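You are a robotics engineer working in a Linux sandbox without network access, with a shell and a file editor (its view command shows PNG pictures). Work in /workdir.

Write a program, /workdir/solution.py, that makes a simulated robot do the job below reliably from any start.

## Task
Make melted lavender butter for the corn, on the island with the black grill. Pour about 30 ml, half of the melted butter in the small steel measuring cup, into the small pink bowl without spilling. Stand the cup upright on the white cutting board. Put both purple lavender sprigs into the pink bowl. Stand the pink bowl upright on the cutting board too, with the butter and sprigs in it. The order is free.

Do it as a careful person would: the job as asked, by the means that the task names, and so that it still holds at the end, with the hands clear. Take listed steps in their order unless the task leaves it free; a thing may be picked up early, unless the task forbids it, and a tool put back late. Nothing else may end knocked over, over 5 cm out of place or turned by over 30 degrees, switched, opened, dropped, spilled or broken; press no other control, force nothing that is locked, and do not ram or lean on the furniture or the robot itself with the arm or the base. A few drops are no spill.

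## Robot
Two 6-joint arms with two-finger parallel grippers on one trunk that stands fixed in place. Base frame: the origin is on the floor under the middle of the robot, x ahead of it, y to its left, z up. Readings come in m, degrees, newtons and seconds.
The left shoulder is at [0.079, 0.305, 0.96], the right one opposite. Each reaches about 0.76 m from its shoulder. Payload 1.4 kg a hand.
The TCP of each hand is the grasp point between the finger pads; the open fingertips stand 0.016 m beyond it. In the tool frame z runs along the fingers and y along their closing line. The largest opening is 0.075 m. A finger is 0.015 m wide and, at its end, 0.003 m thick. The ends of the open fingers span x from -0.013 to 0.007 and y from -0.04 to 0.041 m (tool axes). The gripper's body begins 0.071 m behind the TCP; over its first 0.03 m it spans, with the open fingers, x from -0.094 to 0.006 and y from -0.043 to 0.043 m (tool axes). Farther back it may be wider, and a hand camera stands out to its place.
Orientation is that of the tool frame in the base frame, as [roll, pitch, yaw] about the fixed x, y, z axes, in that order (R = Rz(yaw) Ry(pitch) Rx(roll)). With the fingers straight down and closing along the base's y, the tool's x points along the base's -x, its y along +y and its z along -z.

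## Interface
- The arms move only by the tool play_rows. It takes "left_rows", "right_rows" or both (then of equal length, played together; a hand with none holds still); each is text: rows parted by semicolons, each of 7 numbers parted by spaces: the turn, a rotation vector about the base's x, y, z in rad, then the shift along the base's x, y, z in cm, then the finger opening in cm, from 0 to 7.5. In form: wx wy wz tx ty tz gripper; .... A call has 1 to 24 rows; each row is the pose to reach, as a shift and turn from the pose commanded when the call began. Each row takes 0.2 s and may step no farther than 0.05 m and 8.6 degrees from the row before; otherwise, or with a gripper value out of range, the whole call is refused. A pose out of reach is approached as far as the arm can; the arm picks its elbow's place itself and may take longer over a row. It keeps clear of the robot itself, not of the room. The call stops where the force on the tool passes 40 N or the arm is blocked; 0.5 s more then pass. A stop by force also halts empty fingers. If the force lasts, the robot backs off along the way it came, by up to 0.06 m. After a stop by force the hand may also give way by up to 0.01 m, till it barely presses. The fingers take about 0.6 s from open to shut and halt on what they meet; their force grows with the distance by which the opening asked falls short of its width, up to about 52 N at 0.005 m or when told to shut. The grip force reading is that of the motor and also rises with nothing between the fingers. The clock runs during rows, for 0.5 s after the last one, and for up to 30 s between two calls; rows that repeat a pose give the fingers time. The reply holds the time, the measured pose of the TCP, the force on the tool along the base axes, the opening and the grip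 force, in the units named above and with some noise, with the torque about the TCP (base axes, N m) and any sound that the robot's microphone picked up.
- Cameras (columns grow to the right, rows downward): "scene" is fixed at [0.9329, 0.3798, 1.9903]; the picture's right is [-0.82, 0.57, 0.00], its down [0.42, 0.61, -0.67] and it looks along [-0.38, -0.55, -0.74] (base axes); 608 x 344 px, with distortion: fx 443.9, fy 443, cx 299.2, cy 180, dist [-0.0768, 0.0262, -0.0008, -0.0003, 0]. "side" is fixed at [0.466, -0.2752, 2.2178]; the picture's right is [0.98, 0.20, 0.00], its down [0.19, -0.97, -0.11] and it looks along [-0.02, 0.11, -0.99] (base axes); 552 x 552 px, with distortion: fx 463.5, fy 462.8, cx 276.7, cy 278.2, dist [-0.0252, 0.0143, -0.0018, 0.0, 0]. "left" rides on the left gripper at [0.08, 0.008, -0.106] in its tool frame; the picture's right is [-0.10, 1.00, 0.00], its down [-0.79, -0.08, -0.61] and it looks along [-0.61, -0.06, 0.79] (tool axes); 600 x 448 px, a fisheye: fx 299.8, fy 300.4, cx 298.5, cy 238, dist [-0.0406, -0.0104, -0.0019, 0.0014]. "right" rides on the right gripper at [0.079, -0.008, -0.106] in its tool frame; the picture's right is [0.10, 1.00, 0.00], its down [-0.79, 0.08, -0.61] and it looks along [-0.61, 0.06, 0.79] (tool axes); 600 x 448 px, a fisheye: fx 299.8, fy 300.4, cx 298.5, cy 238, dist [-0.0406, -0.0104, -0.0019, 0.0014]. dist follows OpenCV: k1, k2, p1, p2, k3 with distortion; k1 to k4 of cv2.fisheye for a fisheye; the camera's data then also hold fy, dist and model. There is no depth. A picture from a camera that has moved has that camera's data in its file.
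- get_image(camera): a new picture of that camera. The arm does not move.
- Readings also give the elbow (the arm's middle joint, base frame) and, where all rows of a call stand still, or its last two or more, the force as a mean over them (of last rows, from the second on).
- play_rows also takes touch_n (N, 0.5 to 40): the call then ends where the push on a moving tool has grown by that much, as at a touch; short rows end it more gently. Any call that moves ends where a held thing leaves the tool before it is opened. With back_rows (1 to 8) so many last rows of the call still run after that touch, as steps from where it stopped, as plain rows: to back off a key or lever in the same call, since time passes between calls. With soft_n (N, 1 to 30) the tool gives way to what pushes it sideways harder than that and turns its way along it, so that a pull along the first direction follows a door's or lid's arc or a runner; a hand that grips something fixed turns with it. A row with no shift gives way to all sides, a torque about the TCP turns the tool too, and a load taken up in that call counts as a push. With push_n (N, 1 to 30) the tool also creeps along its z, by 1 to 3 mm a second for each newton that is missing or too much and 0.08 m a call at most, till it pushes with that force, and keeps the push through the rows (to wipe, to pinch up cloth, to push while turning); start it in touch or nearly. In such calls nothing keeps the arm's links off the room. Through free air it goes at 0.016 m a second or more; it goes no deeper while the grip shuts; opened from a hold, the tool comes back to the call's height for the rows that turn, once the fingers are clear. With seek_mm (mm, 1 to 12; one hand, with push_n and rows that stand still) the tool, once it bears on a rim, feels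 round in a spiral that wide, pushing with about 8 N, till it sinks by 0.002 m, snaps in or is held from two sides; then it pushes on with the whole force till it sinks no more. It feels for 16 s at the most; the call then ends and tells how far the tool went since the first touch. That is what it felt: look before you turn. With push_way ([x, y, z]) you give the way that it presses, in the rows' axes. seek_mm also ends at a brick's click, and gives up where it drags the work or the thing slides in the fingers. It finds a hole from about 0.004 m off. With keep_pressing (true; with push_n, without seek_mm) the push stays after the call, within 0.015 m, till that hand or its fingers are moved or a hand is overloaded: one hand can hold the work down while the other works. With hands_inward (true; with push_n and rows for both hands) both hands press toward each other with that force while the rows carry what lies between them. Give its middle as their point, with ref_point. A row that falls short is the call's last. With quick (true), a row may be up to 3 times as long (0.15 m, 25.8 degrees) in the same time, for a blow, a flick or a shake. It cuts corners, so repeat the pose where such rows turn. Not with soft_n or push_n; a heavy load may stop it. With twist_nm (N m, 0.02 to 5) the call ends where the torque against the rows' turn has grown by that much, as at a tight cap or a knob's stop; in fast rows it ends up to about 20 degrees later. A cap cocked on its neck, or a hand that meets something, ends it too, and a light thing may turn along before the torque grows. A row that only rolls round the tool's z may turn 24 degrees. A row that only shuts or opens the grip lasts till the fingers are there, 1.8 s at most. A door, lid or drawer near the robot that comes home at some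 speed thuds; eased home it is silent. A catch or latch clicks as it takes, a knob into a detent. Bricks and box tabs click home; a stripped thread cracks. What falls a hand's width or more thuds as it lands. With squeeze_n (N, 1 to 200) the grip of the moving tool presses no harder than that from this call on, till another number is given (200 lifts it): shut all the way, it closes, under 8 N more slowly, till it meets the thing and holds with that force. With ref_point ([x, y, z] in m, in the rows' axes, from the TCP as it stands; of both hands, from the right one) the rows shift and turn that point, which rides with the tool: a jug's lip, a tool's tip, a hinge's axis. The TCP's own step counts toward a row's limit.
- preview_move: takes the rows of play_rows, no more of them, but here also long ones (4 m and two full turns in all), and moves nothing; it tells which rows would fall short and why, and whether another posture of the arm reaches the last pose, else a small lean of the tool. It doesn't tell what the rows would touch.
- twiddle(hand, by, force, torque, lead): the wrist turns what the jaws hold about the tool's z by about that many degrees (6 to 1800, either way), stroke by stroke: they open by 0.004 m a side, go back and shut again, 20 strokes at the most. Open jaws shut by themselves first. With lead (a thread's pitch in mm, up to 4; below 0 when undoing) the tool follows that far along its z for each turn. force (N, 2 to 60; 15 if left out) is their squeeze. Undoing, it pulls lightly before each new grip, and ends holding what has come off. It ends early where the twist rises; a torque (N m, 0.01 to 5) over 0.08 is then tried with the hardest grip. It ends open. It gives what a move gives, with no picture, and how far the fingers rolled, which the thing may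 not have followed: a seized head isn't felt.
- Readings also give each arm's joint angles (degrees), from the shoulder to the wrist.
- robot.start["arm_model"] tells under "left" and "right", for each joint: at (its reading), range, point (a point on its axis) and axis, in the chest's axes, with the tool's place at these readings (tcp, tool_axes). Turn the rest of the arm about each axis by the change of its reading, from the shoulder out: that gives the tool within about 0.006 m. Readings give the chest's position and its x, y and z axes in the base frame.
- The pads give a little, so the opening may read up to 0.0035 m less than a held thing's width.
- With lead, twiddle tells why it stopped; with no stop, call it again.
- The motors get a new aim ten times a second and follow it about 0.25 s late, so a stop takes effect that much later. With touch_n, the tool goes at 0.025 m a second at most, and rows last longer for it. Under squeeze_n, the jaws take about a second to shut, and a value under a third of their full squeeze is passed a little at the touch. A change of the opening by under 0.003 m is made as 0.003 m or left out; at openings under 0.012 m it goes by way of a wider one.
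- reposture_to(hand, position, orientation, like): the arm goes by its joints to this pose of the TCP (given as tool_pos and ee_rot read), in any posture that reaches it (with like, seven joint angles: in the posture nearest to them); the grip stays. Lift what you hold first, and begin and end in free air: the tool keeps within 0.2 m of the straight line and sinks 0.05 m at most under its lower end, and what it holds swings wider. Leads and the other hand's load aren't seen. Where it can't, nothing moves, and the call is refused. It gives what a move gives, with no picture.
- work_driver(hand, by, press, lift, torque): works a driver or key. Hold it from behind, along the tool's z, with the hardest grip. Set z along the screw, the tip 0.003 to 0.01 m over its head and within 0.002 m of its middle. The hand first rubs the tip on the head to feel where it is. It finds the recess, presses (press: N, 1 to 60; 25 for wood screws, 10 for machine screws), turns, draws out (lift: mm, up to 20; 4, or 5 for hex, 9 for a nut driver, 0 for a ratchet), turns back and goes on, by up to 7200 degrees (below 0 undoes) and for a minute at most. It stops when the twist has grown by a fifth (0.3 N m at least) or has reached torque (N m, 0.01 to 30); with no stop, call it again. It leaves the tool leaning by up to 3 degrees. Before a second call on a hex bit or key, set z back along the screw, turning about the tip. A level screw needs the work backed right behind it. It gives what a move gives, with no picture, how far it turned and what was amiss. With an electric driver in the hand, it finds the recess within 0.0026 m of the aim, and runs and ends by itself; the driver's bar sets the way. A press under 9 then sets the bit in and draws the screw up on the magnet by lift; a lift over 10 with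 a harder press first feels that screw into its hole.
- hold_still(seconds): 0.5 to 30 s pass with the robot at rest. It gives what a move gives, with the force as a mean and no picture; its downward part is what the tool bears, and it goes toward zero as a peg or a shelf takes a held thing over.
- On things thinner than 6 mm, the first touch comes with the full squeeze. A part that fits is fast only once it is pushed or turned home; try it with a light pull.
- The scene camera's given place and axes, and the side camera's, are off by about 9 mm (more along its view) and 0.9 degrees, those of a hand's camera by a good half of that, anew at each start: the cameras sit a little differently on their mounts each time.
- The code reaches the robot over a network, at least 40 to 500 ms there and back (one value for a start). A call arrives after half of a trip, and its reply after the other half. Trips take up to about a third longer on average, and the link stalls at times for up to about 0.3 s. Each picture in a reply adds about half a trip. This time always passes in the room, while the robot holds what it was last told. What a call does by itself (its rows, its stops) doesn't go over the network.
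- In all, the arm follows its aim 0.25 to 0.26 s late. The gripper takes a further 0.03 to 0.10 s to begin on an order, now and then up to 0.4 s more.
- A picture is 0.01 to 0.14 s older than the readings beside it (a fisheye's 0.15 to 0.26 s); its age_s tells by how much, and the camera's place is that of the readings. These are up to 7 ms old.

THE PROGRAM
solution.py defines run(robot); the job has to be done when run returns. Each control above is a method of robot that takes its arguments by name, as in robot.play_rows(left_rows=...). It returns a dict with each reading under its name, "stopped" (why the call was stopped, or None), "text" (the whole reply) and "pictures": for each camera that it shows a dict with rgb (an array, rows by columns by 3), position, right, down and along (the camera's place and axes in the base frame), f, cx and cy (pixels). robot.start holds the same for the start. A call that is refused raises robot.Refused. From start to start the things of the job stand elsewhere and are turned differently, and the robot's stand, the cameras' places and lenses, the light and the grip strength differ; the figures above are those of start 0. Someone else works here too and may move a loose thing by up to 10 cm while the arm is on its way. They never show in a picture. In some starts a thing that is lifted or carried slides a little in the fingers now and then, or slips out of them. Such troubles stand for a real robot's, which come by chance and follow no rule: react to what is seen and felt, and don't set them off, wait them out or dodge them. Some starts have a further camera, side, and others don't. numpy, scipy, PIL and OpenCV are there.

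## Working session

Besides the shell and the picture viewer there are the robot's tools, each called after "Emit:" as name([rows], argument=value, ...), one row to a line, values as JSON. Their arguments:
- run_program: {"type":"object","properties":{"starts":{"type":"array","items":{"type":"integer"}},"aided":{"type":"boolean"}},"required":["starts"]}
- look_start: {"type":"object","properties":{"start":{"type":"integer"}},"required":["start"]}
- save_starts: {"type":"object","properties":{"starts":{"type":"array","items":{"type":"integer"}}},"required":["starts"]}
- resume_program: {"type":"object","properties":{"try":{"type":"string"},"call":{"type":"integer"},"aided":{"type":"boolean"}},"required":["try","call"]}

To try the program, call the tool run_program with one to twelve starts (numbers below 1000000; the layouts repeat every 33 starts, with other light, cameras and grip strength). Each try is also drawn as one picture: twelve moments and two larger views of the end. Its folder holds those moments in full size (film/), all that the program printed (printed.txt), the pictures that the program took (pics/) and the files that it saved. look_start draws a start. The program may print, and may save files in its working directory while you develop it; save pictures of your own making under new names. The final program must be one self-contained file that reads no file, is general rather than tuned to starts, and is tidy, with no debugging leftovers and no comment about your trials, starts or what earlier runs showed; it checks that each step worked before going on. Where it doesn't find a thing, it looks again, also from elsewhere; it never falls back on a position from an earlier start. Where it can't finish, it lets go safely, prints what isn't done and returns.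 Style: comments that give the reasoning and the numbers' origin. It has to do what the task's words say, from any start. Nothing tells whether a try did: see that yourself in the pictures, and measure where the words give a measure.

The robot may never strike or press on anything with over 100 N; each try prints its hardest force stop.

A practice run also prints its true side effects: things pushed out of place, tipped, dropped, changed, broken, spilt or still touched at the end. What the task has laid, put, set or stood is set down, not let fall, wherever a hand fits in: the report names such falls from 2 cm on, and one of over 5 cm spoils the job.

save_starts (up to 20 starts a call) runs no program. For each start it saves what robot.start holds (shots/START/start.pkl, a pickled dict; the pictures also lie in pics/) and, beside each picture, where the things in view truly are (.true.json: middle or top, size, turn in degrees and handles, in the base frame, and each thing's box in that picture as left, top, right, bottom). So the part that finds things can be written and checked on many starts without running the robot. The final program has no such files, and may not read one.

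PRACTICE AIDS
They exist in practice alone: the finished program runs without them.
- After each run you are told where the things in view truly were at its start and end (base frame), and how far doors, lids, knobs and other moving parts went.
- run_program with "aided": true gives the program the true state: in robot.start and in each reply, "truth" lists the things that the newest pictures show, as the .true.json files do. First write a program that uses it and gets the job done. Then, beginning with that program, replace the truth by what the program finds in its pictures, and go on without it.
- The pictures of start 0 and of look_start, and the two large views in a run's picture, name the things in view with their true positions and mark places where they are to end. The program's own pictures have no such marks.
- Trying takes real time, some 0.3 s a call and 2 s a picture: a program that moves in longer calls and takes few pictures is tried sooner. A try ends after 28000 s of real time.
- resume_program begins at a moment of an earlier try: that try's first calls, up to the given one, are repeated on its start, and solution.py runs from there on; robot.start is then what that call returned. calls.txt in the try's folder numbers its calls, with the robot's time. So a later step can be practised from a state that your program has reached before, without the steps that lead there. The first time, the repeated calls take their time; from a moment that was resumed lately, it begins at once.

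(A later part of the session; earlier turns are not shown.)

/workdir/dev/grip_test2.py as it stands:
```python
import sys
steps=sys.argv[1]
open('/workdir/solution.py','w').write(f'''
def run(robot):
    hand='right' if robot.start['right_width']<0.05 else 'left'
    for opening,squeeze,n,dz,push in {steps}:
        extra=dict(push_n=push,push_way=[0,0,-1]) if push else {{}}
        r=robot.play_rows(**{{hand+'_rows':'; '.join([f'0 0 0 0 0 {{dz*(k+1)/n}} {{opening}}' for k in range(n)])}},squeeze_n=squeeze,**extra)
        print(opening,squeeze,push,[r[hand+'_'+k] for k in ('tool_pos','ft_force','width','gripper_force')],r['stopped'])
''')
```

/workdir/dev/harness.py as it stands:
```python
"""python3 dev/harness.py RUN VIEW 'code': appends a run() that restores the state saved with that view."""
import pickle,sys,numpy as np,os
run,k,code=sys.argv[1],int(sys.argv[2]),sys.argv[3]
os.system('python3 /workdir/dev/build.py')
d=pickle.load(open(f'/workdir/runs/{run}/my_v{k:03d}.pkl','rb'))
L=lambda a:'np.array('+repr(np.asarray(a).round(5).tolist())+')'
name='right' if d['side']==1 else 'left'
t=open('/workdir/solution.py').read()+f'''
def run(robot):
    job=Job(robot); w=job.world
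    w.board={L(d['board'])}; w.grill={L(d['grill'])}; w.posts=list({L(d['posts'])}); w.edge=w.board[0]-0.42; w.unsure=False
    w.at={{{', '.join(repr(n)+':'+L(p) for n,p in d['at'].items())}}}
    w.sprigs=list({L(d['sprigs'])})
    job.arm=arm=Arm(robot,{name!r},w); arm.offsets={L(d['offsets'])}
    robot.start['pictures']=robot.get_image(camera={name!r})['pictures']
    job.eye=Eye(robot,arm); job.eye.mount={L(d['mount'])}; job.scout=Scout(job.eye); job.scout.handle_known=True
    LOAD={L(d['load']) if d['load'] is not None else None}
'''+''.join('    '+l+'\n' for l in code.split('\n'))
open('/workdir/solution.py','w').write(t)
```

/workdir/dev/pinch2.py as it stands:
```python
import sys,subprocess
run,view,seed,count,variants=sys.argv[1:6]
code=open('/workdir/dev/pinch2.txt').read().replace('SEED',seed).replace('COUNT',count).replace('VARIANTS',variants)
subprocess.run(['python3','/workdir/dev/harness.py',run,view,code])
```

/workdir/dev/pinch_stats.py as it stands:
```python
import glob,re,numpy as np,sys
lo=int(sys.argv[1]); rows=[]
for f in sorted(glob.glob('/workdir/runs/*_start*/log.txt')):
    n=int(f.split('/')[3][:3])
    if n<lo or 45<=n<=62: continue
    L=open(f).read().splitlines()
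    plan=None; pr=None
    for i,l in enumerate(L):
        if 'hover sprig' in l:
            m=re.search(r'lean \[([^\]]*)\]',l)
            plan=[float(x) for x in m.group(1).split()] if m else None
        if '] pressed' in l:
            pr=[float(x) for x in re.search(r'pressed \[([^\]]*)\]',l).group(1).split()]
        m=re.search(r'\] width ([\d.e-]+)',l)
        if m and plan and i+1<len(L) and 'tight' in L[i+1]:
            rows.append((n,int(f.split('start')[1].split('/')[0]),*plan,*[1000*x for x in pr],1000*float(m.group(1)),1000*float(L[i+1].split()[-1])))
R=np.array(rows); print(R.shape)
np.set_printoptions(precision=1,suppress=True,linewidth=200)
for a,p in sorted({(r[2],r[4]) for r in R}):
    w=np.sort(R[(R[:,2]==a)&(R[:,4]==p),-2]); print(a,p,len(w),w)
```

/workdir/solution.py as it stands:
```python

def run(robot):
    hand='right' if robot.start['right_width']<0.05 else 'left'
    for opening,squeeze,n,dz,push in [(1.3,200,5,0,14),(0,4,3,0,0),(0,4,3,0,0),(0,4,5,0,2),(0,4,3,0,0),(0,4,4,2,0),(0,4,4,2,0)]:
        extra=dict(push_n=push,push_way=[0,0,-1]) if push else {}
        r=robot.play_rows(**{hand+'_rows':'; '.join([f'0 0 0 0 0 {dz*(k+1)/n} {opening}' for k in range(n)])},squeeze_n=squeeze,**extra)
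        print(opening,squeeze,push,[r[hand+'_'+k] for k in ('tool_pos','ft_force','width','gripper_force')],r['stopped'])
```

Emit:
resume_program(try="044_start440", call=165)

```text
start 440: the program ran to its end; ended at 315 s after 7 calls; force stops 0; side effects: lavender sprig is still touched; picture: runs/071_start440/film.png
truly, at the start (base frame, m): measuring cup middle [0.474, -0.272, 0.946], turned -104.0 degrees; small bowl middle [0.482, -0.064, 0.957], turned -90.0 degrees; cutting board top [0.716, -0.302, 0.924], turned 90.0 degrees; lavender sprig middle [0.328, -0.052, 0.924], turned 55.0 degrees; pink bowl top [0.482, -0.064, 0.927], turned -90.0 degrees; lavender sprig middle [0.393, -0.162, 0.924], turned -91.0 degrees; dish towel middle [0.449, -0.604, 0.938], its own corners [[0.524, -0.567, 0.934], [0.523, -0.638, 0.927], [0.542, -0.637, 0.939], [0.554, -0.59, 0.926]], 20% lying open; teaspoon middle [0.325, -0.233, 0.928], turned -83.0 degrees; jar cap middle [0.525, -0.509, 1.032], turned 117.0 degrees; electric grill cord middle [0.449, 0.634, 0.93]; lavender jar middle [0.525, -0.509, 0.976], turned 117.0 degrees; corn cob middle [0.428, 0.198, 1.077], turned -90.0 degrees; corn cob middle [0.504, 0.226, 1.076], turned 90.0 degrees; grill plate middle [0.542, 0.228, 1.048], turned 90.0 degrees; chicken thigh middle [0.603, 0.318, 1.066]; electric grill plug middle [0.4, 0.833, 1.015], turned 0.0 degrees
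truly, at the end (base frame, m): measuring cup middle [0.658, -0.432, 0.95], turned -68.0 degrees; small bowl middle [0.482, -0.064, 0.957], turned -90.0 degrees; cutting board top [0.716, -0.302, 0.924], turned 90.0 degrees; lavender sprig middle [0.481, -0.066, 0.96], turned 43.0 degrees; pink bowl top [0.482, -0.064, 0.927], turned -90.0 degrees; lavender sprig middle [0.391, -0.166, 0.947], turned -93.0 degrees; teaspoon middle [0.325, -0.233, 0.928], turned -83.0 degrees; electric grill cord middle [0.449, 0.634, 0.93]; corn cob middle [0.428, 0.198, 1.077], turned -90.0 degrees; cutting board middle [0.716, -0.302, 0.922], turned 89.0 degrees; chicken drumstick middle [0.579, 0.146, 1.066]; corn cob middle [0.504, 0.226, 1.076], turned 90.0 degrees; lavender jar middle [0.525, -0.509, 0.976], turned 117.0 degrees; jar cap middle [0.525, -0.509, 1.032], turned 117.0 degrees; grill plate middle [0.542, 0.228, 1.048], turned 90.0 degrees; chicken thigh middle [0.603, 0.318, 1.066]
1.3 200 14 [[0.3918, -0.1509, 0.9337], [1.1, -2.9, 13.4], 0.0129, 0.3] None
0 4 0 [[0.3933, -0.1489, 0.9336], [-1.6, -1.6, 11.0], 0.0053, 6.8] None
0 4 0 [[0.3933, -0.1489, 0.9336], [-1.8, -2.5, 10.3], 0.0053, 7.0] None
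0 4 2 [[0.3932, -0.149, 0.9338], [-2.5, -3.2, 6.7], 0.0053, 6.5] None
0 4 0 [[0.3932, -0.149, 0.9338], [-3.6, -2.0, 6.1], 0.0053, 6.7] None
0 4 0 [[0.3922, -0.1517, 0.942], [-4.6, -1.1, -1.5], 0.0053, 6.9] None
0 4 0 [[0.3917, -0.1521, 0.9559], [-2.3, -1.0, -1.3], 0.0053, 6.7] None
```

```bash
cd /workdir; python3 dev/pinch2.py 044_start440 31 3 24 "[[(0.013,200,12),(0,4,0)]]"
```

```text
(no output)
```

Emit:
resume_program(try="044_start440", call=156, aided=true)

```text
start 440: the program ran to its end; ended at 356 s after 46 calls; force stops 1, the hardest at 40 N; side effects: none; picture: runs/072_start440/film.png
truly, at the start (base frame, m): measuring cup middle [0.474, -0.272, 0.946], turned -104.0 degrees; small bowl middle [0.482, -0.064, 0.957], turned -90.0 degrees; cutting board top [0.716, -0.302, 0.924], turned 90.0 degrees; lavender sprig middle [0.328, -0.052, 0.924], turned 55.0 degrees; pink bowl top [0.482, -0.064, 0.927], turned -90.0 degrees; lavender sprig middle [0.393, -0.162, 0.924], turned -91.0 degrees; dish towel middle [0.449, -0.604, 0.938], its own corners [[0.524, -0.567, 0.934], [0.523, -0.638, 0.927], [0.542, -0.637, 0.939], [0.554, -0.59, 0.926]], 20% lying open; teaspoon middle [0.325, -0.233, 0.928], turned -83.0 degrees; jar cap middle [0.525, -0.509, 1.032], turned 117.0 degrees; electric grill cord middle [0.449, 0.634, 0.93]; lavender jar middle [0.525, -0.509, 0.976], turned 117.0 degrees; corn cob middle [0.428, 0.198, 1.077], turned -90.0 degrees; corn cob middle [0.504, 0.226, 1.076], turned 90.0 degrees; grill plate middle [0.542, 0.228, 1.048], turned 90.0 degrees; chicken thigh middle [0.603, 0.318, 1.066]; electric grill plug middle [0.4, 0.833, 1.015], turned 0.0 degrees
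truly, at the end (base frame, m): measuring cup middle [0.658, -0.432, 0.95], turned -68.0 degrees; small bowl middle [0.482, -0.064, 0.957], turned -90.0 degrees; cutting board top [0.716, -0.302, 0.924], turned 90.0 degrees; lavender sprig middle [0.481, -0.066, 0.96], turned 43.0 degrees; pink bowl top [0.482, -0.064, 0.927], turned -90.0 degrees; lavender sprig middle [0.364, -0.167, 0.924], turned -67.0 degrees; teaspoon middle [0.325, -0.233, 0.928], turned -83.0 degrees; electric grill cord middle [0.449, 0.634, 0.93]; corn cob middle [0.428, 0.198, 1.077], turned -90.0 degrees; chicken drumstick middle [0.579, 0.146, 1.066]; cutting board middle [0.716, -0.302, 0.922], turned 89.0 degrees; corn cob middle [0.504, 0.226, 1.076], turned 90.0 degrees; lavender jar middle [0.525, -0.509, 0.976], turned 117.0 degrees; jar cap middle [0.525, -0.509, 1.032], turned 117.0 degrees; grill plate middle [0.542, 0.228, 1.048], turned 90.0 degrees; chicken thigh middle [0.652, 0.141, 1.065]
Counter({0: 3})
[(0.013, 200, 12), (0, 4, 0)] t0p-10l0 53/7|t0p-10l0 44/7|t0p20l8 X 20/0
```

```bash
cd /workdir; python3 dev/grip_test2.py "[(1.3,200,3,0.3,0),(1.3,200,3,0.2,0),(1.3,200,3,0.15,0),(0,4,3,0,0),(0,4,4,2,0),(0,4,4,2,0)]"
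```

```text
(no output)
```

Emit:
resume_program(try="044_start440", call=165)

```text
start 440: the program ran to its end; ended at 312 s after 6 calls; force stops 0; side effects: lavender sprig is still touched; picture: runs/073_start440/film.png
truly, at the start (base frame, m): measuring cup middle [0.474, -0.272, 0.946], turned -104.0 degrees; small bowl middle [0.482, -0.064, 0.957], turned -90.0 degrees; cutting board top [0.716, -0.302, 0.924], turned 90.0 degrees; lavender sprig middle [0.328, -0.052, 0.924], turned 55.0 degrees; pink bowl top [0.482, -0.064, 0.927], turned -90.0 degrees; lavender sprig middle [0.393, -0.162, 0.924], turned -91.0 degrees; dish towel middle [0.449, -0.604, 0.938], its own corners [[0.524, -0.567, 0.934], [0.523, -0.638, 0.927], [0.542, -0.637, 0.939], [0.554, -0.59, 0.926]], 20% lying open; teaspoon middle [0.325, -0.233, 0.928], turned -83.0 degrees; jar cap middle [0.525, -0.509, 1.032], turned 117.0 degrees; electric grill cord middle [0.449, 0.634, 0.93]; lavender jar middle [0.525, -0.509, 0.976], turned 117.0 degrees; corn cob middle [0.428, 0.198, 1.077], turned -90.0 degrees; corn cob middle [0.504, 0.226, 1.076], turned 90.0 degrees; grill plate middle [0.542, 0.228, 1.048], turned 90.0 degrees; chicken thigh middle [0.603, 0.318, 1.066]; electric grill plug middle [0.4, 0.833, 1.015], turned 0.0 degrees
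truly, at the end (base frame, m): measuring cup middle [0.658, -0.432, 0.95], turned -68.0 degrees; small bowl middle [0.482, -0.064, 0.957], turned -90.0 degrees; cutting board top [0.716, -0.302, 0.924], turned 90.0 degrees; lavender sprig middle [0.481, -0.066, 0.96], turned 43.0 degrees; pink bowl top [0.482, -0.064, 0.927], turned -90.0 degrees; lavender sprig middle [0.39, -0.162, 0.955], turned -92.0 degrees; teaspoon middle [0.325, -0.233, 0.928], turned -83.0 degrees; electric grill cord middle [0.449, 0.634, 0.93]; corn cob middle [0.428, 0.198, 1.077], turned -90.0 degrees; cutting board middle [0.716, -0.302, 0.922], turned 89.0 degrees; chicken drumstick middle [0.579, 0.146, 1.066]; corn cob middle [0.504, 0.226, 1.076], turned 90.0 degrees; lavender jar middle [0.525, -0.509, 0.976], turned 117.0 degrees; jar cap middle [0.525, -0.509, 1.032], turned 117.0 degrees; grill plate middle [0.542, 0.228, 1.048], turned 90.0 degrees; chicken thigh middle [0.603, 0.318, 1.066]
1.3 200 0 [[0.3919, -0.1515, 0.9346], [-1.3, -0.3, 3.5], 0.0127, 0.4] None
1.3 200 0 [[0.3918, -0.1514, 0.9348], [-0.2, 0.0, 1.7], 0.0127, 0.0] None
1.3 200 0 [[0.3917, -0.1514, 0.9349], [-1.1, -0.8, 1.2], 0.0127, 0.2] None
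0 4 0 [[0.392, -0.1506, 0.9352], [-0.7, -1.0, 1.2], 0.0061, 8.0] None
0 4 0 [[0.3916, -0.1524, 0.9474], [-1.6, 0.4, -2.2], 0.0061, 8.1] None
0 4 0 [[0.3918, -0.1521, 0.9654], [-0.5, -0.3, -2.1], 0.0061, 8.5] None
```

```bash
cd /workdir; cat > dev/grip_test3.py <<'E'
import sys
steps=sys.argv[1]
open('/workdir/solution.py','w').write(f'''
def run(robot):
    hand='right' if robot.start['right_width']<0.05 else 'left'; out=[]; t=robot.start['t']
    for squeeze,opening in {steps}:
        r=robot.play_rows(**{{hand+'_rows':'; '.join(['0 0 0 0 0 0 0']*3)}},squeeze_n=squeeze)
        out.append(f"{{squeeze}}: {{r[hand+'_width']*1e4:.0f}}/{{r[hand+'_gripper_force']:.0f}} {{r['t']-t:.1f}}s")
        r=robot.play_rows(**{{hand+'_rows':'; '.join([f'0 0 0 0 0 0 {{opening}}']*3)}},squeeze_n=200); t=r['t']
    print(*out,sep=' | ')
''')
E
python3 dev/grip_test3.py "[(2,1.3),(2,1.35),(2,1.4),(2,1.25),(2,1.3),(2,1.45),(2,1.3),(2,1.3),(3,1.3),(3,1.35),(3,1.4),(3,1.25),(3,1.3),(3,1.3),(4,1.3),(4,1.35),(4,1.4),(4,1.25),(4,1.3),(4,1.3),(6,1.3),(6,1.3),(6,1.3),(2,1.3)]"
```

```text
(no output)
```

Emit:
resume_program(try="044_start440", call=165)

```text
start 440: the program ran to its end; ended at 403 s after 48 calls; force stops 0; side effects: lavender sprig broken; picture: runs/074_start440/film.png
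truly, at the start (base frame, m): measuring cup middle [0.474, -0.272, 0.946], turned -104.0 degrees; small bowl middle [0.482, -0.064, 0.957], turned -90.0 degrees; cutting board top [0.716, -0.302, 0.924], turned 90.0 degrees; lavender sprig middle [0.328, -0.052, 0.924], turned 55.0 degrees; pink bowl top [0.482, -0.064, 0.927], turned -90.0 degrees; lavender sprig middle [0.393, -0.162, 0.924], turned -91.0 degrees; dish towel middle [0.449, -0.604, 0.938], its own corners [[0.524, -0.567, 0.934], [0.523, -0.638, 0.927], [0.542, -0.637, 0.939], [0.554, -0.59, 0.926]], 20% lying open; teaspoon middle [0.325, -0.233, 0.928], turned -83.0 degrees; jar cap middle [0.525, -0.509, 1.032], turned 117.0 degrees; electric grill cord middle [0.449, 0.634, 0.93]; lavender jar middle [0.525, -0.509, 0.976], turned 117.0 degrees; corn cob middle [0.428, 0.198, 1.077], turned -90.0 degrees; corn cob middle [0.504, 0.226, 1.076], turned 90.0 degrees; grill plate middle [0.542, 0.228, 1.048], turned 90.0 degrees; chicken thigh middle [0.603, 0.318, 1.066]; electric grill plug middle [0.4, 0.833, 1.015], turned 0.0 degrees
truly, at the end (base frame, m): measuring cup middle [0.658, -0.432, 0.95], turned -68.0 degrees; small bowl middle [0.482, -0.064, 0.957], turned -90.0 degrees; cutting board top [0.716, -0.302, 0.924], turned 90.0 degrees; lavender sprig middle [0.481, -0.066, 0.96], turned 43.0 degrees; pink bowl top [0.482, -0.064, 0.927], turned -90.0 degrees; lavender sprig middle [0.393, -0.163, 0.922], turned -93.0 degrees; teaspoon middle [0.325, -0.233, 0.928], turned -83.0 degrees; electric grill cord middle [0.449, 0.634, 0.93]; corn cob middle [0.428, 0.198, 1.077], turned -90.0 degrees; cutting board middle [0.716, -0.302, 0.922], turned 89.0 degrees; corn cob middle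 [0.504, 0.226, 1.076], turned 90.0 degrees; chicken drumstick middle [0.579, 0.146, 1.066]; lavender jar middle [0.525, -0.509, 0.976], turned 117.0 degrees; grill plate middle [0.542, 0.228, 1.048], turned 90.0 degrees; jar cap middle [0.525, -0.509, 1.032], turned 117.0 degrees; chicken thigh middle [0.603, 0.318, 1.066]
2: 36/6 2.2s | 2: 38/3 1.4s | 2: 39/3 1.6s | 2: 112/2 6.0s | 2: 64/1 6.0s | 2: 107/1 6.0s | 2: 120/2 6.0s | 2: 83/2 6.0s | 3: 23/8 2.3s | 3: 23/7 2.3s | 3: 22/7 2.2s | 3: 16/29 1.8s | 3: 22/6 1.9s | 3: 22/7 2.3s | 4: 21/7 1.8s | 4: 21/8 2.1s | 4: 21/8 2.1s | 4: 16/34 1.6s | 4: 23/3 1.6s | 4: 21/7 2.1s | 6: 20/10 2.1s | 6: 20/10 1.9s | 6: 20/10 1.9s | 2: 21/6 1.9s
```

```bash
cd /workdir; cat > dev/grip_test3.py <<'E'
import sys
steps=sys.argv[1]
open('/workdir/solution.py','w').write(f'''
def run(robot):
    hand='right' if robot.start['right_width']<0.05 else 'left'; out=[]; t=robot.start['t']
    for ask,squeeze,opening in {steps}:
        r=robot.play_rows(**{{hand+'_rows':'; '.join([f'0 0 0 0 0 0 {{ask}}']*3)}},squeeze_n=squeeze)
        out.append(f"{{ask}}: {{r[hand+'_width']*1e4:.0f}}/{{r[hand+'_gripper_force']:.0f}}{{'L' if r['stopped'] else ''}}")
        r=robot.play_rows(**{{hand+'_rows':'; '.join([f'0 0 0 0 0 0 {{opening}}']*3)}},squeeze_n=200); t=r['t']
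    print(*out,sep=' | ')
''')
E
python3 dev/grip_test3.py "[(0.6,200,1.3)]*14+[(0.56,200,1.3)]*14+[(0.52,200,1.3)]*14"
```

```text
(no output)
```

Emit:
resume_program(try="044_start440", call=165)

```text
start 440: the program ran to its end; ended at 419 s after 84 calls; force stops 0; side effects: none; picture: runs/075_start440/film.png
truly, at the start (base frame, m): measuring cup middle [0.474, -0.272, 0.946], turned -104.0 degrees; small bowl middle [0.482, -0.064, 0.957], turned -90.0 degrees; cutting board top [0.716, -0.302, 0.924], turned 90.0 degrees; lavender sprig middle [0.328, -0.052, 0.924], turned 55.0 degrees; pink bowl top [0.482, -0.064, 0.927], turned -90.0 degrees; lavender sprig middle [0.393, -0.162, 0.924], turned -91.0 degrees; dish towel middle [0.449, -0.604, 0.938], its own corners [[0.524, -0.567, 0.934], [0.523, -0.638, 0.927], [0.542, -0.637, 0.939], [0.554, -0.59, 0.926]], 20% lying open; teaspoon middle [0.325, -0.233, 0.928], turned -83.0 degrees; jar cap middle [0.525, -0.509, 1.032], turned 117.0 degrees; electric grill cord middle [0.449, 0.634, 0.93]; lavender jar middle [0.525, -0.509, 0.976], turned 117.0 degrees; corn cob middle [0.428, 0.198, 1.077], turned -90.0 degrees; corn cob middle [0.504, 0.226, 1.076], turned 90.0 degrees; grill plate middle [0.542, 0.228, 1.048], turned 90.0 degrees; chicken thigh middle [0.603, 0.318, 1.066]; electric grill plug middle [0.4, 0.833, 1.015], turned 0.0 degrees
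truly, at the end (base frame, m): measuring cup middle [0.658, -0.432, 0.95], turned -68.0 degrees; small bowl middle [0.482, -0.064, 0.957], turned -90.0 degrees; cutting board top [0.716, -0.302, 0.924], turned 90.0 degrees; lavender sprig middle [0.481, -0.066, 0.96], turned 43.0 degrees; pink bowl top [0.482, -0.064, 0.927], turned -90.0 degrees; lavender sprig middle [0.389, -0.158, 0.924], turned -93.0 degrees; teaspoon middle [0.325, -0.233, 0.928], turned -83.0 degrees; electric grill cord middle [0.449, 0.634, 0.93]; corn cob middle [0.428, 0.198, 1.077], turned -90.0 degrees; cutting board middle [0.716, -0.302, 0.922], turned 89.0 degrees; corn cob middle [0.504, 0.226, 1.076], turned 90.0 degrees; chicken drumstick middle [0.579, 0.146, 1.066]; lavender jar middle [0.525, -0.509, 0.976], turned 117.0 degrees; grill plate middle [0.542, 0.228, 1.048], turned 90.0 degrees; jar cap middle [0.525, -0.509, 1.032], turned 117.0 degrees; chicken thigh middle [0.603, 0.318, 1.066]
0.6: 65/5 | 0.6: 64/8 | 0.6: 59/0 | 0.6: 57/1 | 0.6: 56/1 | 0.6: 55/2 | 0.6: 70/0 | 0.6: 59/0 | 0.6: 59/0 | 0.6: 57/0 | 0.6: 56/1 | 0.6: 55/2 | 0.6: 70/0 | 0.6: 60/0 | 0.56: 61/0 | 0.56: 62/0 | 0.56: 62/0 | 0.56: 68/0 | 0.56: 55/1 | 0.56: 55/3 | 0.56: 55/3 | 0.56: 55/3 | 0.56: 55/3 | 0.56: 53/2 | 0.56: 53/4 | 0.56: 53/3 | 0.56: 65/1 | 0.56: 55/2 | 0.52: 55/3 | 0.52: 55/3 | 0.52: 55/3 | 0.52: 55/4 | 0.52: 53/2 | 0.52: 55/4 | 0.52: 55/4 | 0.52: 55/3 | 0.52: 55/2 | 0.52: 55/3 | 0.52: 55/3 | 0.52: 55/3 | 0.52: 53/4 | 0.52: 53/3
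```

```bash
cd /workdir; cat > dev/grip_test3.py <<'E'
import sys
steps,count=sys.argv[1:3]
open('/workdir/solution.py','w').write(f'''
def run(robot):
    hand='right' if robot.start['right_width']<0.05 else 'left'; lines=[]; thin=0
    for k in range({count}):
        out=[]
        for ask,squeeze in {steps}:
            r=robot.play_rows(**{{hand+'_rows':'; '.join([f'0 0 0 0 0 0 {{ask}}']*3)}},squeeze_n=squeeze)
            out.append(f"{{r[hand+'_width']*1e4:.0f}}/{{r[hand+'_gripper_force']:.0f}}{{'L' if r['stopped'] else ''}}")
        lines.append(' '.join(out)); thin+=r[hand+'_width']<0.0042
        if thin>1: break
        r=robot.play_rows(**{{hand+'_rows':'; '.join([f'0 0 0 0 0 0 1.3']*3)}},squeeze_n=200)
    print(*lines,sep=' | ')
''')
E
python3 dev/grip_test3.py "[(0.53,200),(0,2),(0,6)]" 24
```

```text
(no output)
```

Emit:
resume_program(try="044_start440", call=165)

```text
start 440: the program ran to its end; ended at 315 s after 7 calls; force stops 0; side effects: lavender sprig broken; lavender sprig is still touched; picture: runs/076_start440/film.png
truly, at the start (base frame, m): measuring cup middle [0.474, -0.272, 0.946], turned -104.0 degrees; small bowl middle [0.482, -0.064, 0.957], turned -90.0 degrees; cutting board top [0.716, -0.302, 0.924], turned 90.0 degrees; lavender sprig middle [0.328, -0.052, 0.924], turned 55.0 degrees; pink bowl top [0.482, -0.064, 0.927], turned -90.0 degrees; lavender sprig middle [0.393, -0.162, 0.924], turned -91.0 degrees; dish towel middle [0.449, -0.604, 0.938], its own corners [[0.524, -0.567, 0.934], [0.523, -0.638, 0.927], [0.542, -0.637, 0.939], [0.554, -0.59, 0.926]], 20% lying open; teaspoon middle [0.325, -0.233, 0.928], turned -83.0 degrees; jar cap middle [0.525, -0.509, 1.032], turned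 117.0 degrees; electric grill cord middle [0.449, 0.634, 0.93]; lavender jar middle [0.525, -0.509, 0.976], turned 117.0 degrees; corn cob middle [0.428, 0.198, 1.077], turned -90.0 degrees; corn cob middle [0.504, 0.226, 1.076], turned 90.0 degrees; grill plate middle [0.542, 0.228, 1.048], turned 90.0 degrees; chicken thigh middle [0.603, 0.318, 1.066]; electric grill plug middle [0.4, 0.833, 1.015], turned 0.0 degrees
truly, at the end (base frame, m): measuring cup middle [0.658, -0.432, 0.95], turned -68.0 degrees; small bowl middle [0.482, -0.064, 0.957], turned -90.0 degrees; cutting board top [0.716, -0.302, 0.924], turned 90.0 degrees; lavender sprig middle [0.481, -0.066, 0.96], turned 43.0 degrees; pink bowl top [0.482, -0.064, 0.927], turned -90.0 degrees; lavender sprig middle [0.391, -0.16, 0.924], turned -93.0 degrees; teaspoon middle [0.325, -0.233, 0.928], turned -83.0 degrees; electric grill cord middle [0.449, 0.634, 0.93]; corn cob middle [0.428, 0.198, 1.077], turned -90.0 degrees; cutting board middle [0.716, -0.302, 0.922], turned 89.0 degrees; corn cob middle [0.504, 0.226, 1.076], turned 90.0 degrees; chicken drumstick middle [0.579, 0.146, 1.066]; lavender jar middle [0.525, -0.509, 0.976], turned 117.0 degrees; grill plate middle [0.542, 0.228, 1.048], turned 90.0 degrees; jar cap middle [0.525, -0.509, 1.032], turned 117.0 degrees; chicken thigh middle [0.603, 0.318, 1.066]
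51/2L 51/2 32/9 | 47/0 30/7 30/6
```

```bash
cd /workdir; cat >> dev/pinch_stats.py <<'E'
d=R[:,-2]-R[:,-1]; print(np.histogram(d,bins=[-1,0,0.25,0.55,0.85,1.5,2.5,7])); print(R[d>0.8][:,[0,1,-2,-1]])
E
python3 dev/pinch_stats.py 30 | tail -14; grep -L "tight" runs/0[12]*_start*/log.txt | sed 's/runs\///; s/_start.*//' | uniq -c | tr '\n' ' '; grep -h -A3 "arm.grip(0, \|arm.grip(0,6" runs/02[0-9]_start*/solution.py | grep -v debug | sort | uniq -c | sort -rn | head -20
```

```text
19.0 40.0 11 [4.  4.6 4.6 5.7 5.9 6.  6.3 6.4 6.5 6.5 6.5]
(array([  2,  55, 103,   0,   0,  10,   2]), array([-1. ,  0. ,  0.2,  0.6,  0.8,  1.5,  2.5,  7. ]))
[[ 32.  245.    6.5   4.6]
 [ 32.  251.    6.1   4. ]
 [ 34.  255.    6.1   4.6]
 [ 34.  262.    6.2   4.2]
 [ 37.  318.    6.1   3.6]
 [ 40.  411.    6.2   4.6]
 [ 41.  415.    6.2   4.7]
 [ 41.  418.    6.1   3.6]
 [ 41.  419.    6.1   3.8]
 [ 42.  403.    7.1   5.4]
 [ 44.  425.    6.5   4.2]
 [ 44.  428.    6.1   4.2]]
      6 013       5 017       1 018       1 019       1 020       1 023       8 024       8 025      11 026      31         arm.load = held_sprig(grasp)
     31         arm.grip(0, 15)
     31         arm.check_load()
     30 --
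```

```bash
cd /workdir; for n in 013 017 018 019 020 023 024 025 026 027 030 031; do f=$(ls -d runs/${n}_start* 2>/dev/null | head -1); [ -n "$f" ] && echo "$n: $(grep -B4 'arm.load = held_sprig\|arm.load = Load' $f/solution.py | grep 'grip\|#' | tr -s ' ' | tr '\n' ';' | cut -c1-260)"; done; grep -h -B3 "TROUBLE" runs/01[3-9]_start*/log.txt runs/02[0-6]_start*/log.txt | grep -A3 "width\|pressed" | grep "width\|TROUBLE" | cut -c1-120 | head -30
```

```text
013:  arm.grip(opening, 15);
017:  arm.grip(0.013, 15); arm.grip(0, 15);
018:  arm.grip(0.013, 15); arm.grip(0, 15);
019:  arm.grip(0.013, 15); arm.grip(0, 15);
020:  arm.grip(0.013, 15); arm.grip(0, 15);
023:  arm.grip(0.013, 15); arm.grip(0, 15);
024:  arm.grip(0.013, 15); arm.grip(0, 15);
025:  arm.grip(0.013, 15); arm.grip(0, 15);
026:  arm.grip(0.013, 15); arm.grip(0, 15);
027: 
030: 
031:  # Under 8 N the fingers shut slowly, and do not ride up over the thin stem.; arm.grip(0, 6);
[259s cpu 76 v26] width 0.0
[261s cpu 76 v26] TROUBLE put the sprigs into the bowl the fingers hold nothing
[295s cpu 87 v29] width 0.0
[297s cpu 87 v29] TROUBLE put the sprigs into the bowl the fingers hold nothing
[335s cpu 98 v32] width 0.0001
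[337s cpu 98 v32] TROUBLE put the sprigs into the bowl the fingers hold nothing
[295s cpu 86 v31] width 0.0
[296s cpu 86 v31] TROUBLE put the sprigs into the bowl the fingers hold nothing
[313s cpu 88 v32] width 0.0
[315s cpu 88 v32] TROUBLE put the sprigs into the bowl the fingers hold nothing
[318s cpu 88 v32] TROUBLE put the sprigs into the bowl no grasp on the sprig will do
[207s cpu 77 v21] width 0.0
[209s cpu 78 v21] TROUBLE put the sprigs into the bowl the fingers hold nothing
[212s cpu 78 v21] TROUBLE put the sprigs into the bowl no grasp on the sprig will do
[197s cpu 59 v21] width 0.0059
[202s cpu 59 v21] TROUBLE the arm was stopped: stopped in row 7 (left hand): the held thing left the tool; the commanded
[147s cpu 59 v12] width 0.0066
[163s cpu 62 v13] TROUBLE a way leads out of the arm's reach
[305s cpu 70 v29] width 0.0
[305s cpu 70 v29] TROUBLE the fingers hold nothing
[374s cpu 76 v33] TROUBLE the arm was stopped: stopped in row 1 (right hand): the force on the tool passed its limit at 
```

```bash
cd /workdir; grep -h -B2 -A6 "\] width" runs/031_start*/log.txt | grep "width\|TROUBLE\|release" | cut -c1-130 | head -50; for d in runs/031_start*; do echo -n "$(basename $d) "; done; echo; grep -h "release" runs/04[0-4]_start*/log.txt runs/063*/log.txt runs/03[2-9]*/log.txt | wc -l; python3 - <<'E'
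import glob,re
for f in sorted(glob.glob('/workdir/runs/0[3-6]*_start*/log.txt')):
    t=None
    for l in open(f):
        if '] tight' in l: t=float(l.split()[-1])
        if '] release' in l and t is not None:
            w=float(l.split()[-1])
            if abs(w-t)>0.0006: print(f.split('/')[3],t,w)
            t=None
E
```

```text
[144s cpu 51 v15] width 0.0057
[279s cpu 64 v29] width 0.006
[288s cpu 65 v31] release 0.018 0.0058
[323s cpu 68 v34] width 0.0
[323s cpu 68 v34] TROUBLE the fingers hold nothing
[357s cpu 74 v37] width 0.0065
[374s cpu 75 v39] release 0.018 0.0065
[406s cpu 77 v42] width 0.0056
[139s cpu 50 v13] width 0.0059
[283s cpu 61 v28] width 0.0059
[294s cpu 63 v30] release 0.018 0.0056
[336s cpu 68 v33] width 0.0041
[353s cpu 69 v35] release 0.018 0.0041
[385s cpu 72 v38] width 0.0067
[152s cpu 57 v17] width 0.0066
[285s cpu 67 v32] width 0.006
[296s cpu 68 v34] release 0.018 0.006
[380s cpu 78 v42] width 0.0062
[390s cpu 79 v44] release 0.0176 0.0062
[418s cpu 82 v47] width 0.0074
[134s cpu 52 v13] width 0.0053
[254s cpu 66 v27] width 0.0048
[264s cpu 67 v29] release 0.018 0.0051
[300s cpu 72 v32] width 0.0062
[310s cpu 72 v34] release 0.018 0.0062
[338s cpu 74 v37] width 0.0053
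[144s cpu 57 v17] width 0.0067
[260s cpu 69 v31] width 0.0063
[265s cpu 69 v31] TROUBLE the arm was stopped: stopped in row 8 (right hand): the held thing left the tool; the commanded pose is 
[362s cpu 94 v43] width 0.0055
[372s cpu 95 v45] release 0.018 0.0055
[495s cpu 111 v61] width 0.0067
[143s cpu 56 v17] width 0.0057
[271s cpu 70 v31] width 0.0064
[287s cpu 72 v33] release 0.018 0.0064
[329s cpu 77 v36] width 0.006
[348s cpu 79 v38] release 0.018 0.006
[379s cpu 80 v41] width 0.0057
[156s cpu 61 v18] width 0.0068
[269s cpu 73 v29] width 0.0061
[280s cpu 75 v31] release 0.018 0.0061
[352s cpu 83 v38] width 0.0058
[364s cpu 84 v40] release 0.0176 0.0058
[388s cpu 86 v43] width 0.0068
[160s cpu 55 v17] width 0.0076
[296s cpu 64 v30] width 0.0068
[311s cpu 65 v32] release 0.018 0.0064
[434s cpu 91 v45] width 0.0064
[585s cpu 106 v58] width 0.006
[613s cpu 108 v63] release 0.0098 0.006
031_start231 031_start232 031_start233 031_start234 031_start235 031_start236 031_start237 031_start238 031_start239 031_start240 031_start241 031_start242 
159
041_start413 0.0061 0.004
```

```bash
cd /workdir; python3 dev/grip_test2.py "[(1.3,200,3,0.3,0),(1.3,200,3,0.35,0),(0,6,3,0,0)]"
```

```text
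(no output)
```

Emit:
resume_program(try="044_start440", call=165)

```text
start 440: the program ran to its end; ended at 308 s after 3 calls; force stops 0; side effects: lavender sprig is still touched; picture: runs/077_start440/film.png
truly, at the start (base frame, m): measuring cup middle [0.474, -0.272, 0.946], turned -104.0 degrees; small bowl middle [0.482, -0.064, 0.957], turned -90.0 degrees; cutting board top [0.716, -0.302, 0.924], turned 90.0 degrees; lavender sprig middle [0.328, -0.052, 0.924], turned 55.0 degrees; pink bowl top [0.482, -0.064, 0.927], turned -90.0 degrees; lavender sprig middle [0.393, -0.162, 0.924], turned -91.0 degrees; dish towel middle [0.449, -0.604, 0.938], its own corners [[0.524, -0.567, 0.934], [0.523, -0.638, 0.927], [0.542, -0.637, 0.939], [0.554, -0.59, 0.926]], 20% lying open; teaspoon middle [0.325, -0.233, 0.928], turned -83.0 degrees; jar cap middle [0.525, -0.509, 1.032], turned 117.0 degrees; electric grill cord middle [0.449, 0.634, 0.93]; lavender jar middle [0.525, -0.509, 0.976], turned 117.0 degrees; corn cob middle [0.428, 0.198, 1.077], turned -90.0 degrees; corn cob middle [0.504, 0.226, 1.076], turned 90.0 degrees; grill plate middle [0.542, 0.228, 1.048], turned 90.0 degrees; chicken thigh middle [0.603, 0.318, 1.066]; electric grill plug middle [0.4, 0.833, 1.015], turned 0.0 degrees
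truly, at the end (base frame, m): measuring cup middle [0.658, -0.432, 0.95], turned -68.0 degrees; small bowl middle [0.482, -0.064, 0.957], turned -90.0 degrees; cutting board top [0.716, -0.302, 0.924], turned 90.0 degrees; lavender sprig middle [0.481, -0.066, 0.96], turned 43.0 degrees; pink bowl top [0.482, -0.064, 0.927], turned -90.0 degrees; lavender sprig middle [0.391, -0.162, 0.925], turned -93.0 degrees; teaspoon middle [0.325, -0.233, 0.928], turned -83.0 degrees; electric grill cord middle [0.449, 0.634, 0.93]; corn cob middle [0.428, 0.198, 1.077], turned -90.0 degrees; cutting board middle [0.716, -0.302, 0.922], turned 89.0 degrees; corn cob middle [0.504, 0.226, 1.076], turned 90.0 degrees; chicken drumstick middle [0.579, 0.146, 1.066]; lavender jar middle [0.525, -0.509, 0.976], turned 117.0 degrees; grill plate middle [0.542, 0.228, 1.048], turned 90.0 degrees; jar cap middle [0.525, -0.509, 1.032], turned 117.0 degrees; chicken thigh middle [0.603, 0.318, 1.066]
1.3 200 0 [[0.3919, -0.1515, 0.9346], [-1.3, -0.3, 3.5], 0.0127, 0.4] None
1.3 200 0 [[0.3918, -0.1517, 0.9349], [-1.6, 0.0, -0.2], 0.0127, 0.2] None
0 6 0 [[0.3924, -0.1514, 0.935], [-2.8, -1.2, 0.1], 0.006, 7.3] None
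```

```bash
cd /workdir; cat > dev/grip_test3.py <<'E'
import sys
pre,steps,count=sys.argv[1:4]
open('/workdir/solution.py','w').write(f'''
def run(robot):
    hand='right' if robot.start['right_width']<0.05 else 'left'; lines=[]; thin=0
    for opening,squeeze,n,dz,push in {pre}:
        extra=dict(push_n=push,push_way=[0,0,-1]) if push else {{}}
        r=robot.play_rows(**{{hand+'_rows':'; '.join([f'0 0 0 0 0 {{dz*(k+1)/n}} {{opening}}' for k in range(n)])}},squeeze_n=squeeze,**extra)
        print(r[hand+'_tool_pos'],r[hand+'_ft_force'])
    for k in range({count}):
        out=[]
        for ask,squeeze in {steps}:
            r=robot.play_rows(**{{hand+'_rows':'; '.join([f'0 0 0 0 0 0 {{ask}}']*3)}},squeeze_n=squeeze)
            out.append(f"{{r[hand+'_width']*1e4:.0f}}/{{r[hand+'_gripper_force']:.0f}}{{'L' if r['stopped'] else ''}}")
        lines.append(' '.join(out)); thin+=r[hand+'_width']<0.0042
        if thin>1: break
        r=robot.play_rows(**{{hand+'_rows':'; '.join([f'0 0 0 0 0 0 {{1.3+0.03*(k%5)}}']*3)}},squeeze_n=200)
    print(*lines,sep=' | ')
''')
E
python3 dev/grip_test3.py "[(1.3,200,6,0,1),(1.3,200,6,0,1)]" "[(0,6)]" 24
```

```text
(no output)
```

Emit:
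resume_program(try="044_start440", call=165)

```text
start 440: the program ran to its end; ended at 313 s after 5 calls; force stops 0; side effects: lavender sprig broken; lavender sprig is still touched; picture: runs/078_start440/film.png
truly, at the start (base frame, m): measuring cup middle [0.474, -0.272, 0.946], turned -104.0 degrees; small bowl middle [0.482, -0.064, 0.957], turned -90.0 degrees; cutting board top [0.716, -0.302, 0.924], turned 90.0 degrees; lavender sprig middle [0.328, -0.052, 0.924], turned 55.0 degrees; pink bowl top [0.482, -0.064, 0.927], turned -90.0 degrees; lavender sprig middle [0.393, -0.162, 0.924], turned -91.0 degrees; dish towel middle [0.449, -0.604, 0.938], its own corners [[0.524, -0.567, 0.934], [0.523, -0.638, 0.927], [0.542, -0.637, 0.939], [0.554, -0.59, 0.926]], 20% lying open; teaspoon middle [0.325, -0.233, 0.928], turned -83.0 degrees; jar cap middle [0.525, -0.509, 1.032], turned 117.0 degrees; electric grill cord middle [0.449, 0.634, 0.93]; lavender jar middle [0.525, -0.509, 0.976], turned 117.0 degrees; corn cob middle [0.428, 0.198, 1.077], turned -90.0 degrees; corn cob middle [0.504, 0.226, 1.076], turned 90.0 degrees; grill plate middle [0.542, 0.228, 1.048], turned 90.0 degrees; chicken thigh middle [0.603, 0.318, 1.066]; electric grill plug middle [0.4, 0.833, 1.015], turned 0.0 degrees
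truly, at the end (base frame, m): measuring cup middle [0.658, -0.432, 0.95], turned -68.0 degrees; small bowl middle [0.482, -0.064, 0.957], turned -90.0 degrees; cutting board top [0.716, -0.302, 0.924], turned 90.0 degrees; lavender sprig middle [0.481, -0.066, 0.96], turned 43.0 degrees; pink bowl top [0.482, -0.064, 0.927], turned -90.0 degrees; lavender sprig middle [0.39, -0.162, 0.924], turned -93.0 degrees; teaspoon middle [0.325, -0.233, 0.928], turned -83.0 degrees; electric grill cord middle [0.449, 0.634, 0.93]; corn cob middle [0.428, 0.198, 1.077], turned -90.0 degrees; cutting board middle [0.716, -0.302, 0.922], turned 89.0 degrees; corn cob middle [0.504, 0.226, 1.076], turned 90.0 degrees; chicken drumstick middle [0.579, 0.146, 1.066]; lavender jar middle [0.525, -0.509, 0.976], turned 117.0 degrees; grill plate middle [0.542, 0.228, 1.048], turned 90.0 degrees; jar cap middle [0.525, -0.509, 1.032], turned 117.0 degrees; chicken thigh middle [0.603, 0.318, 1.066]
[0.392, -0.1518, 0.9346] [0.6, -0.1, 4.4]
[0.392, -0.1518, 0.9346] [0.1, -0.4, 5.3]
36/8 | 40/5
```

```bash
cd /workdir; python3 dev/grip_test3.py "[(1.3,200,2,0.2,0)]*4" "[(0,6)]" 24
```

```text
(no output)
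```

Emit:
resume_program(try="044_start440", call=165)

```text
start 440: the program ran to its end; ended at 332 s after 19 calls; force stops 0; side effects: lavender sprig is still touched; picture: runs/079_start440/film.png
truly, at the start (base frame, m): measuring cup middle [0.474, -0.272, 0.946], turned -104.0 degrees; small bowl middle [0.482, -0.064, 0.957], turned -90.0 degrees; cutting board top [0.716, -0.302, 0.924], turned 90.0 degrees; lavender sprig middle [0.328, -0.052, 0.924], turned 55.0 degrees; pink bowl top [0.482, -0.064, 0.927], turned -90.0 degrees; lavender sprig middle [0.393, -0.162, 0.924], turned -91.0 degrees; dish towel middle [0.449, -0.604, 0.938], its own corners [[0.524, -0.567, 0.934], [0.523, -0.638, 0.927], [0.542, -0.637, 0.939], [0.554, -0.59, 0.926]], 20% lying open; teaspoon middle [0.325, -0.233, 0.928], turned -83.0 degrees; jar cap middle [0.525, -0.509, 1.032], turned 117.0 degrees; electric grill cord middle [0.449, 0.634, 0.93]; lavender jar middle [0.525, -0.509, 0.976], turned 117.0 degrees; corn cob middle [0.428, 0.198, 1.077], turned -90.0 degrees; corn cob middle [0.504, 0.226, 1.076], turned 90.0 degrees; grill plate middle [0.542, 0.228, 1.048], turned 90.0 degrees; chicken thigh middle [0.603, 0.318, 1.066]; electric grill plug middle [0.4, 0.833, 1.015], turned 0.0 degrees
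truly, at the end (base frame, m): measuring cup middle [0.658, -0.432, 0.95], turned -68.0 degrees; small bowl middle [0.482, -0.064, 0.957], turned -90.0 degrees; cutting board top [0.716, -0.302, 0.924], turned 90.0 degrees; lavender sprig middle [0.481, -0.066, 0.96], turned 43.0 degrees; pink bowl top [0.482, -0.064, 0.927], turned -90.0 degrees; lavender sprig middle [0.39, -0.162, 0.923], turned -93.0 degrees; teaspoon middle [0.325, -0.233, 0.928], turned -83.0 degrees; electric grill cord middle [0.449, 0.634, 0.93]; corn cob middle [0.428, 0.198, 1.077], turned -90.0 degrees; cutting board middle [0.716, -0.302, 0.922], turned 89.0 degrees; corn cob middle [0.504, 0.226, 1.076], turned 90.0 degrees; chicken drumstick middle [0.579, 0.146, 1.066]; lavender jar middle [0.525, -0.509, 0.976], turned 117.0 degrees; grill plate middle [0.542, 0.228, 1.048], turned 90.0 degrees; jar cap middle [0.525, -0.509, 1.032], turned 117.0 degrees; chicken thigh middle [0.603, 0.318, 1.066]
[0.392, -0.1517, 0.9346] [-0.2, 0.0, 4.5]
[0.3919, -0.1517, 0.9347] [-0.7, 0.0, 2.0]
[0.3919, -0.1517, 0.9348] [-1.7, -0.7, 1.6]
[0.3918, -0.1517, 0.9349] [-3.0, -1.8, -1.0]
61/8 | 51/9 | 51/9 | 51/9 | 55/7 | 56/4 | 35/8 | 35/8
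```

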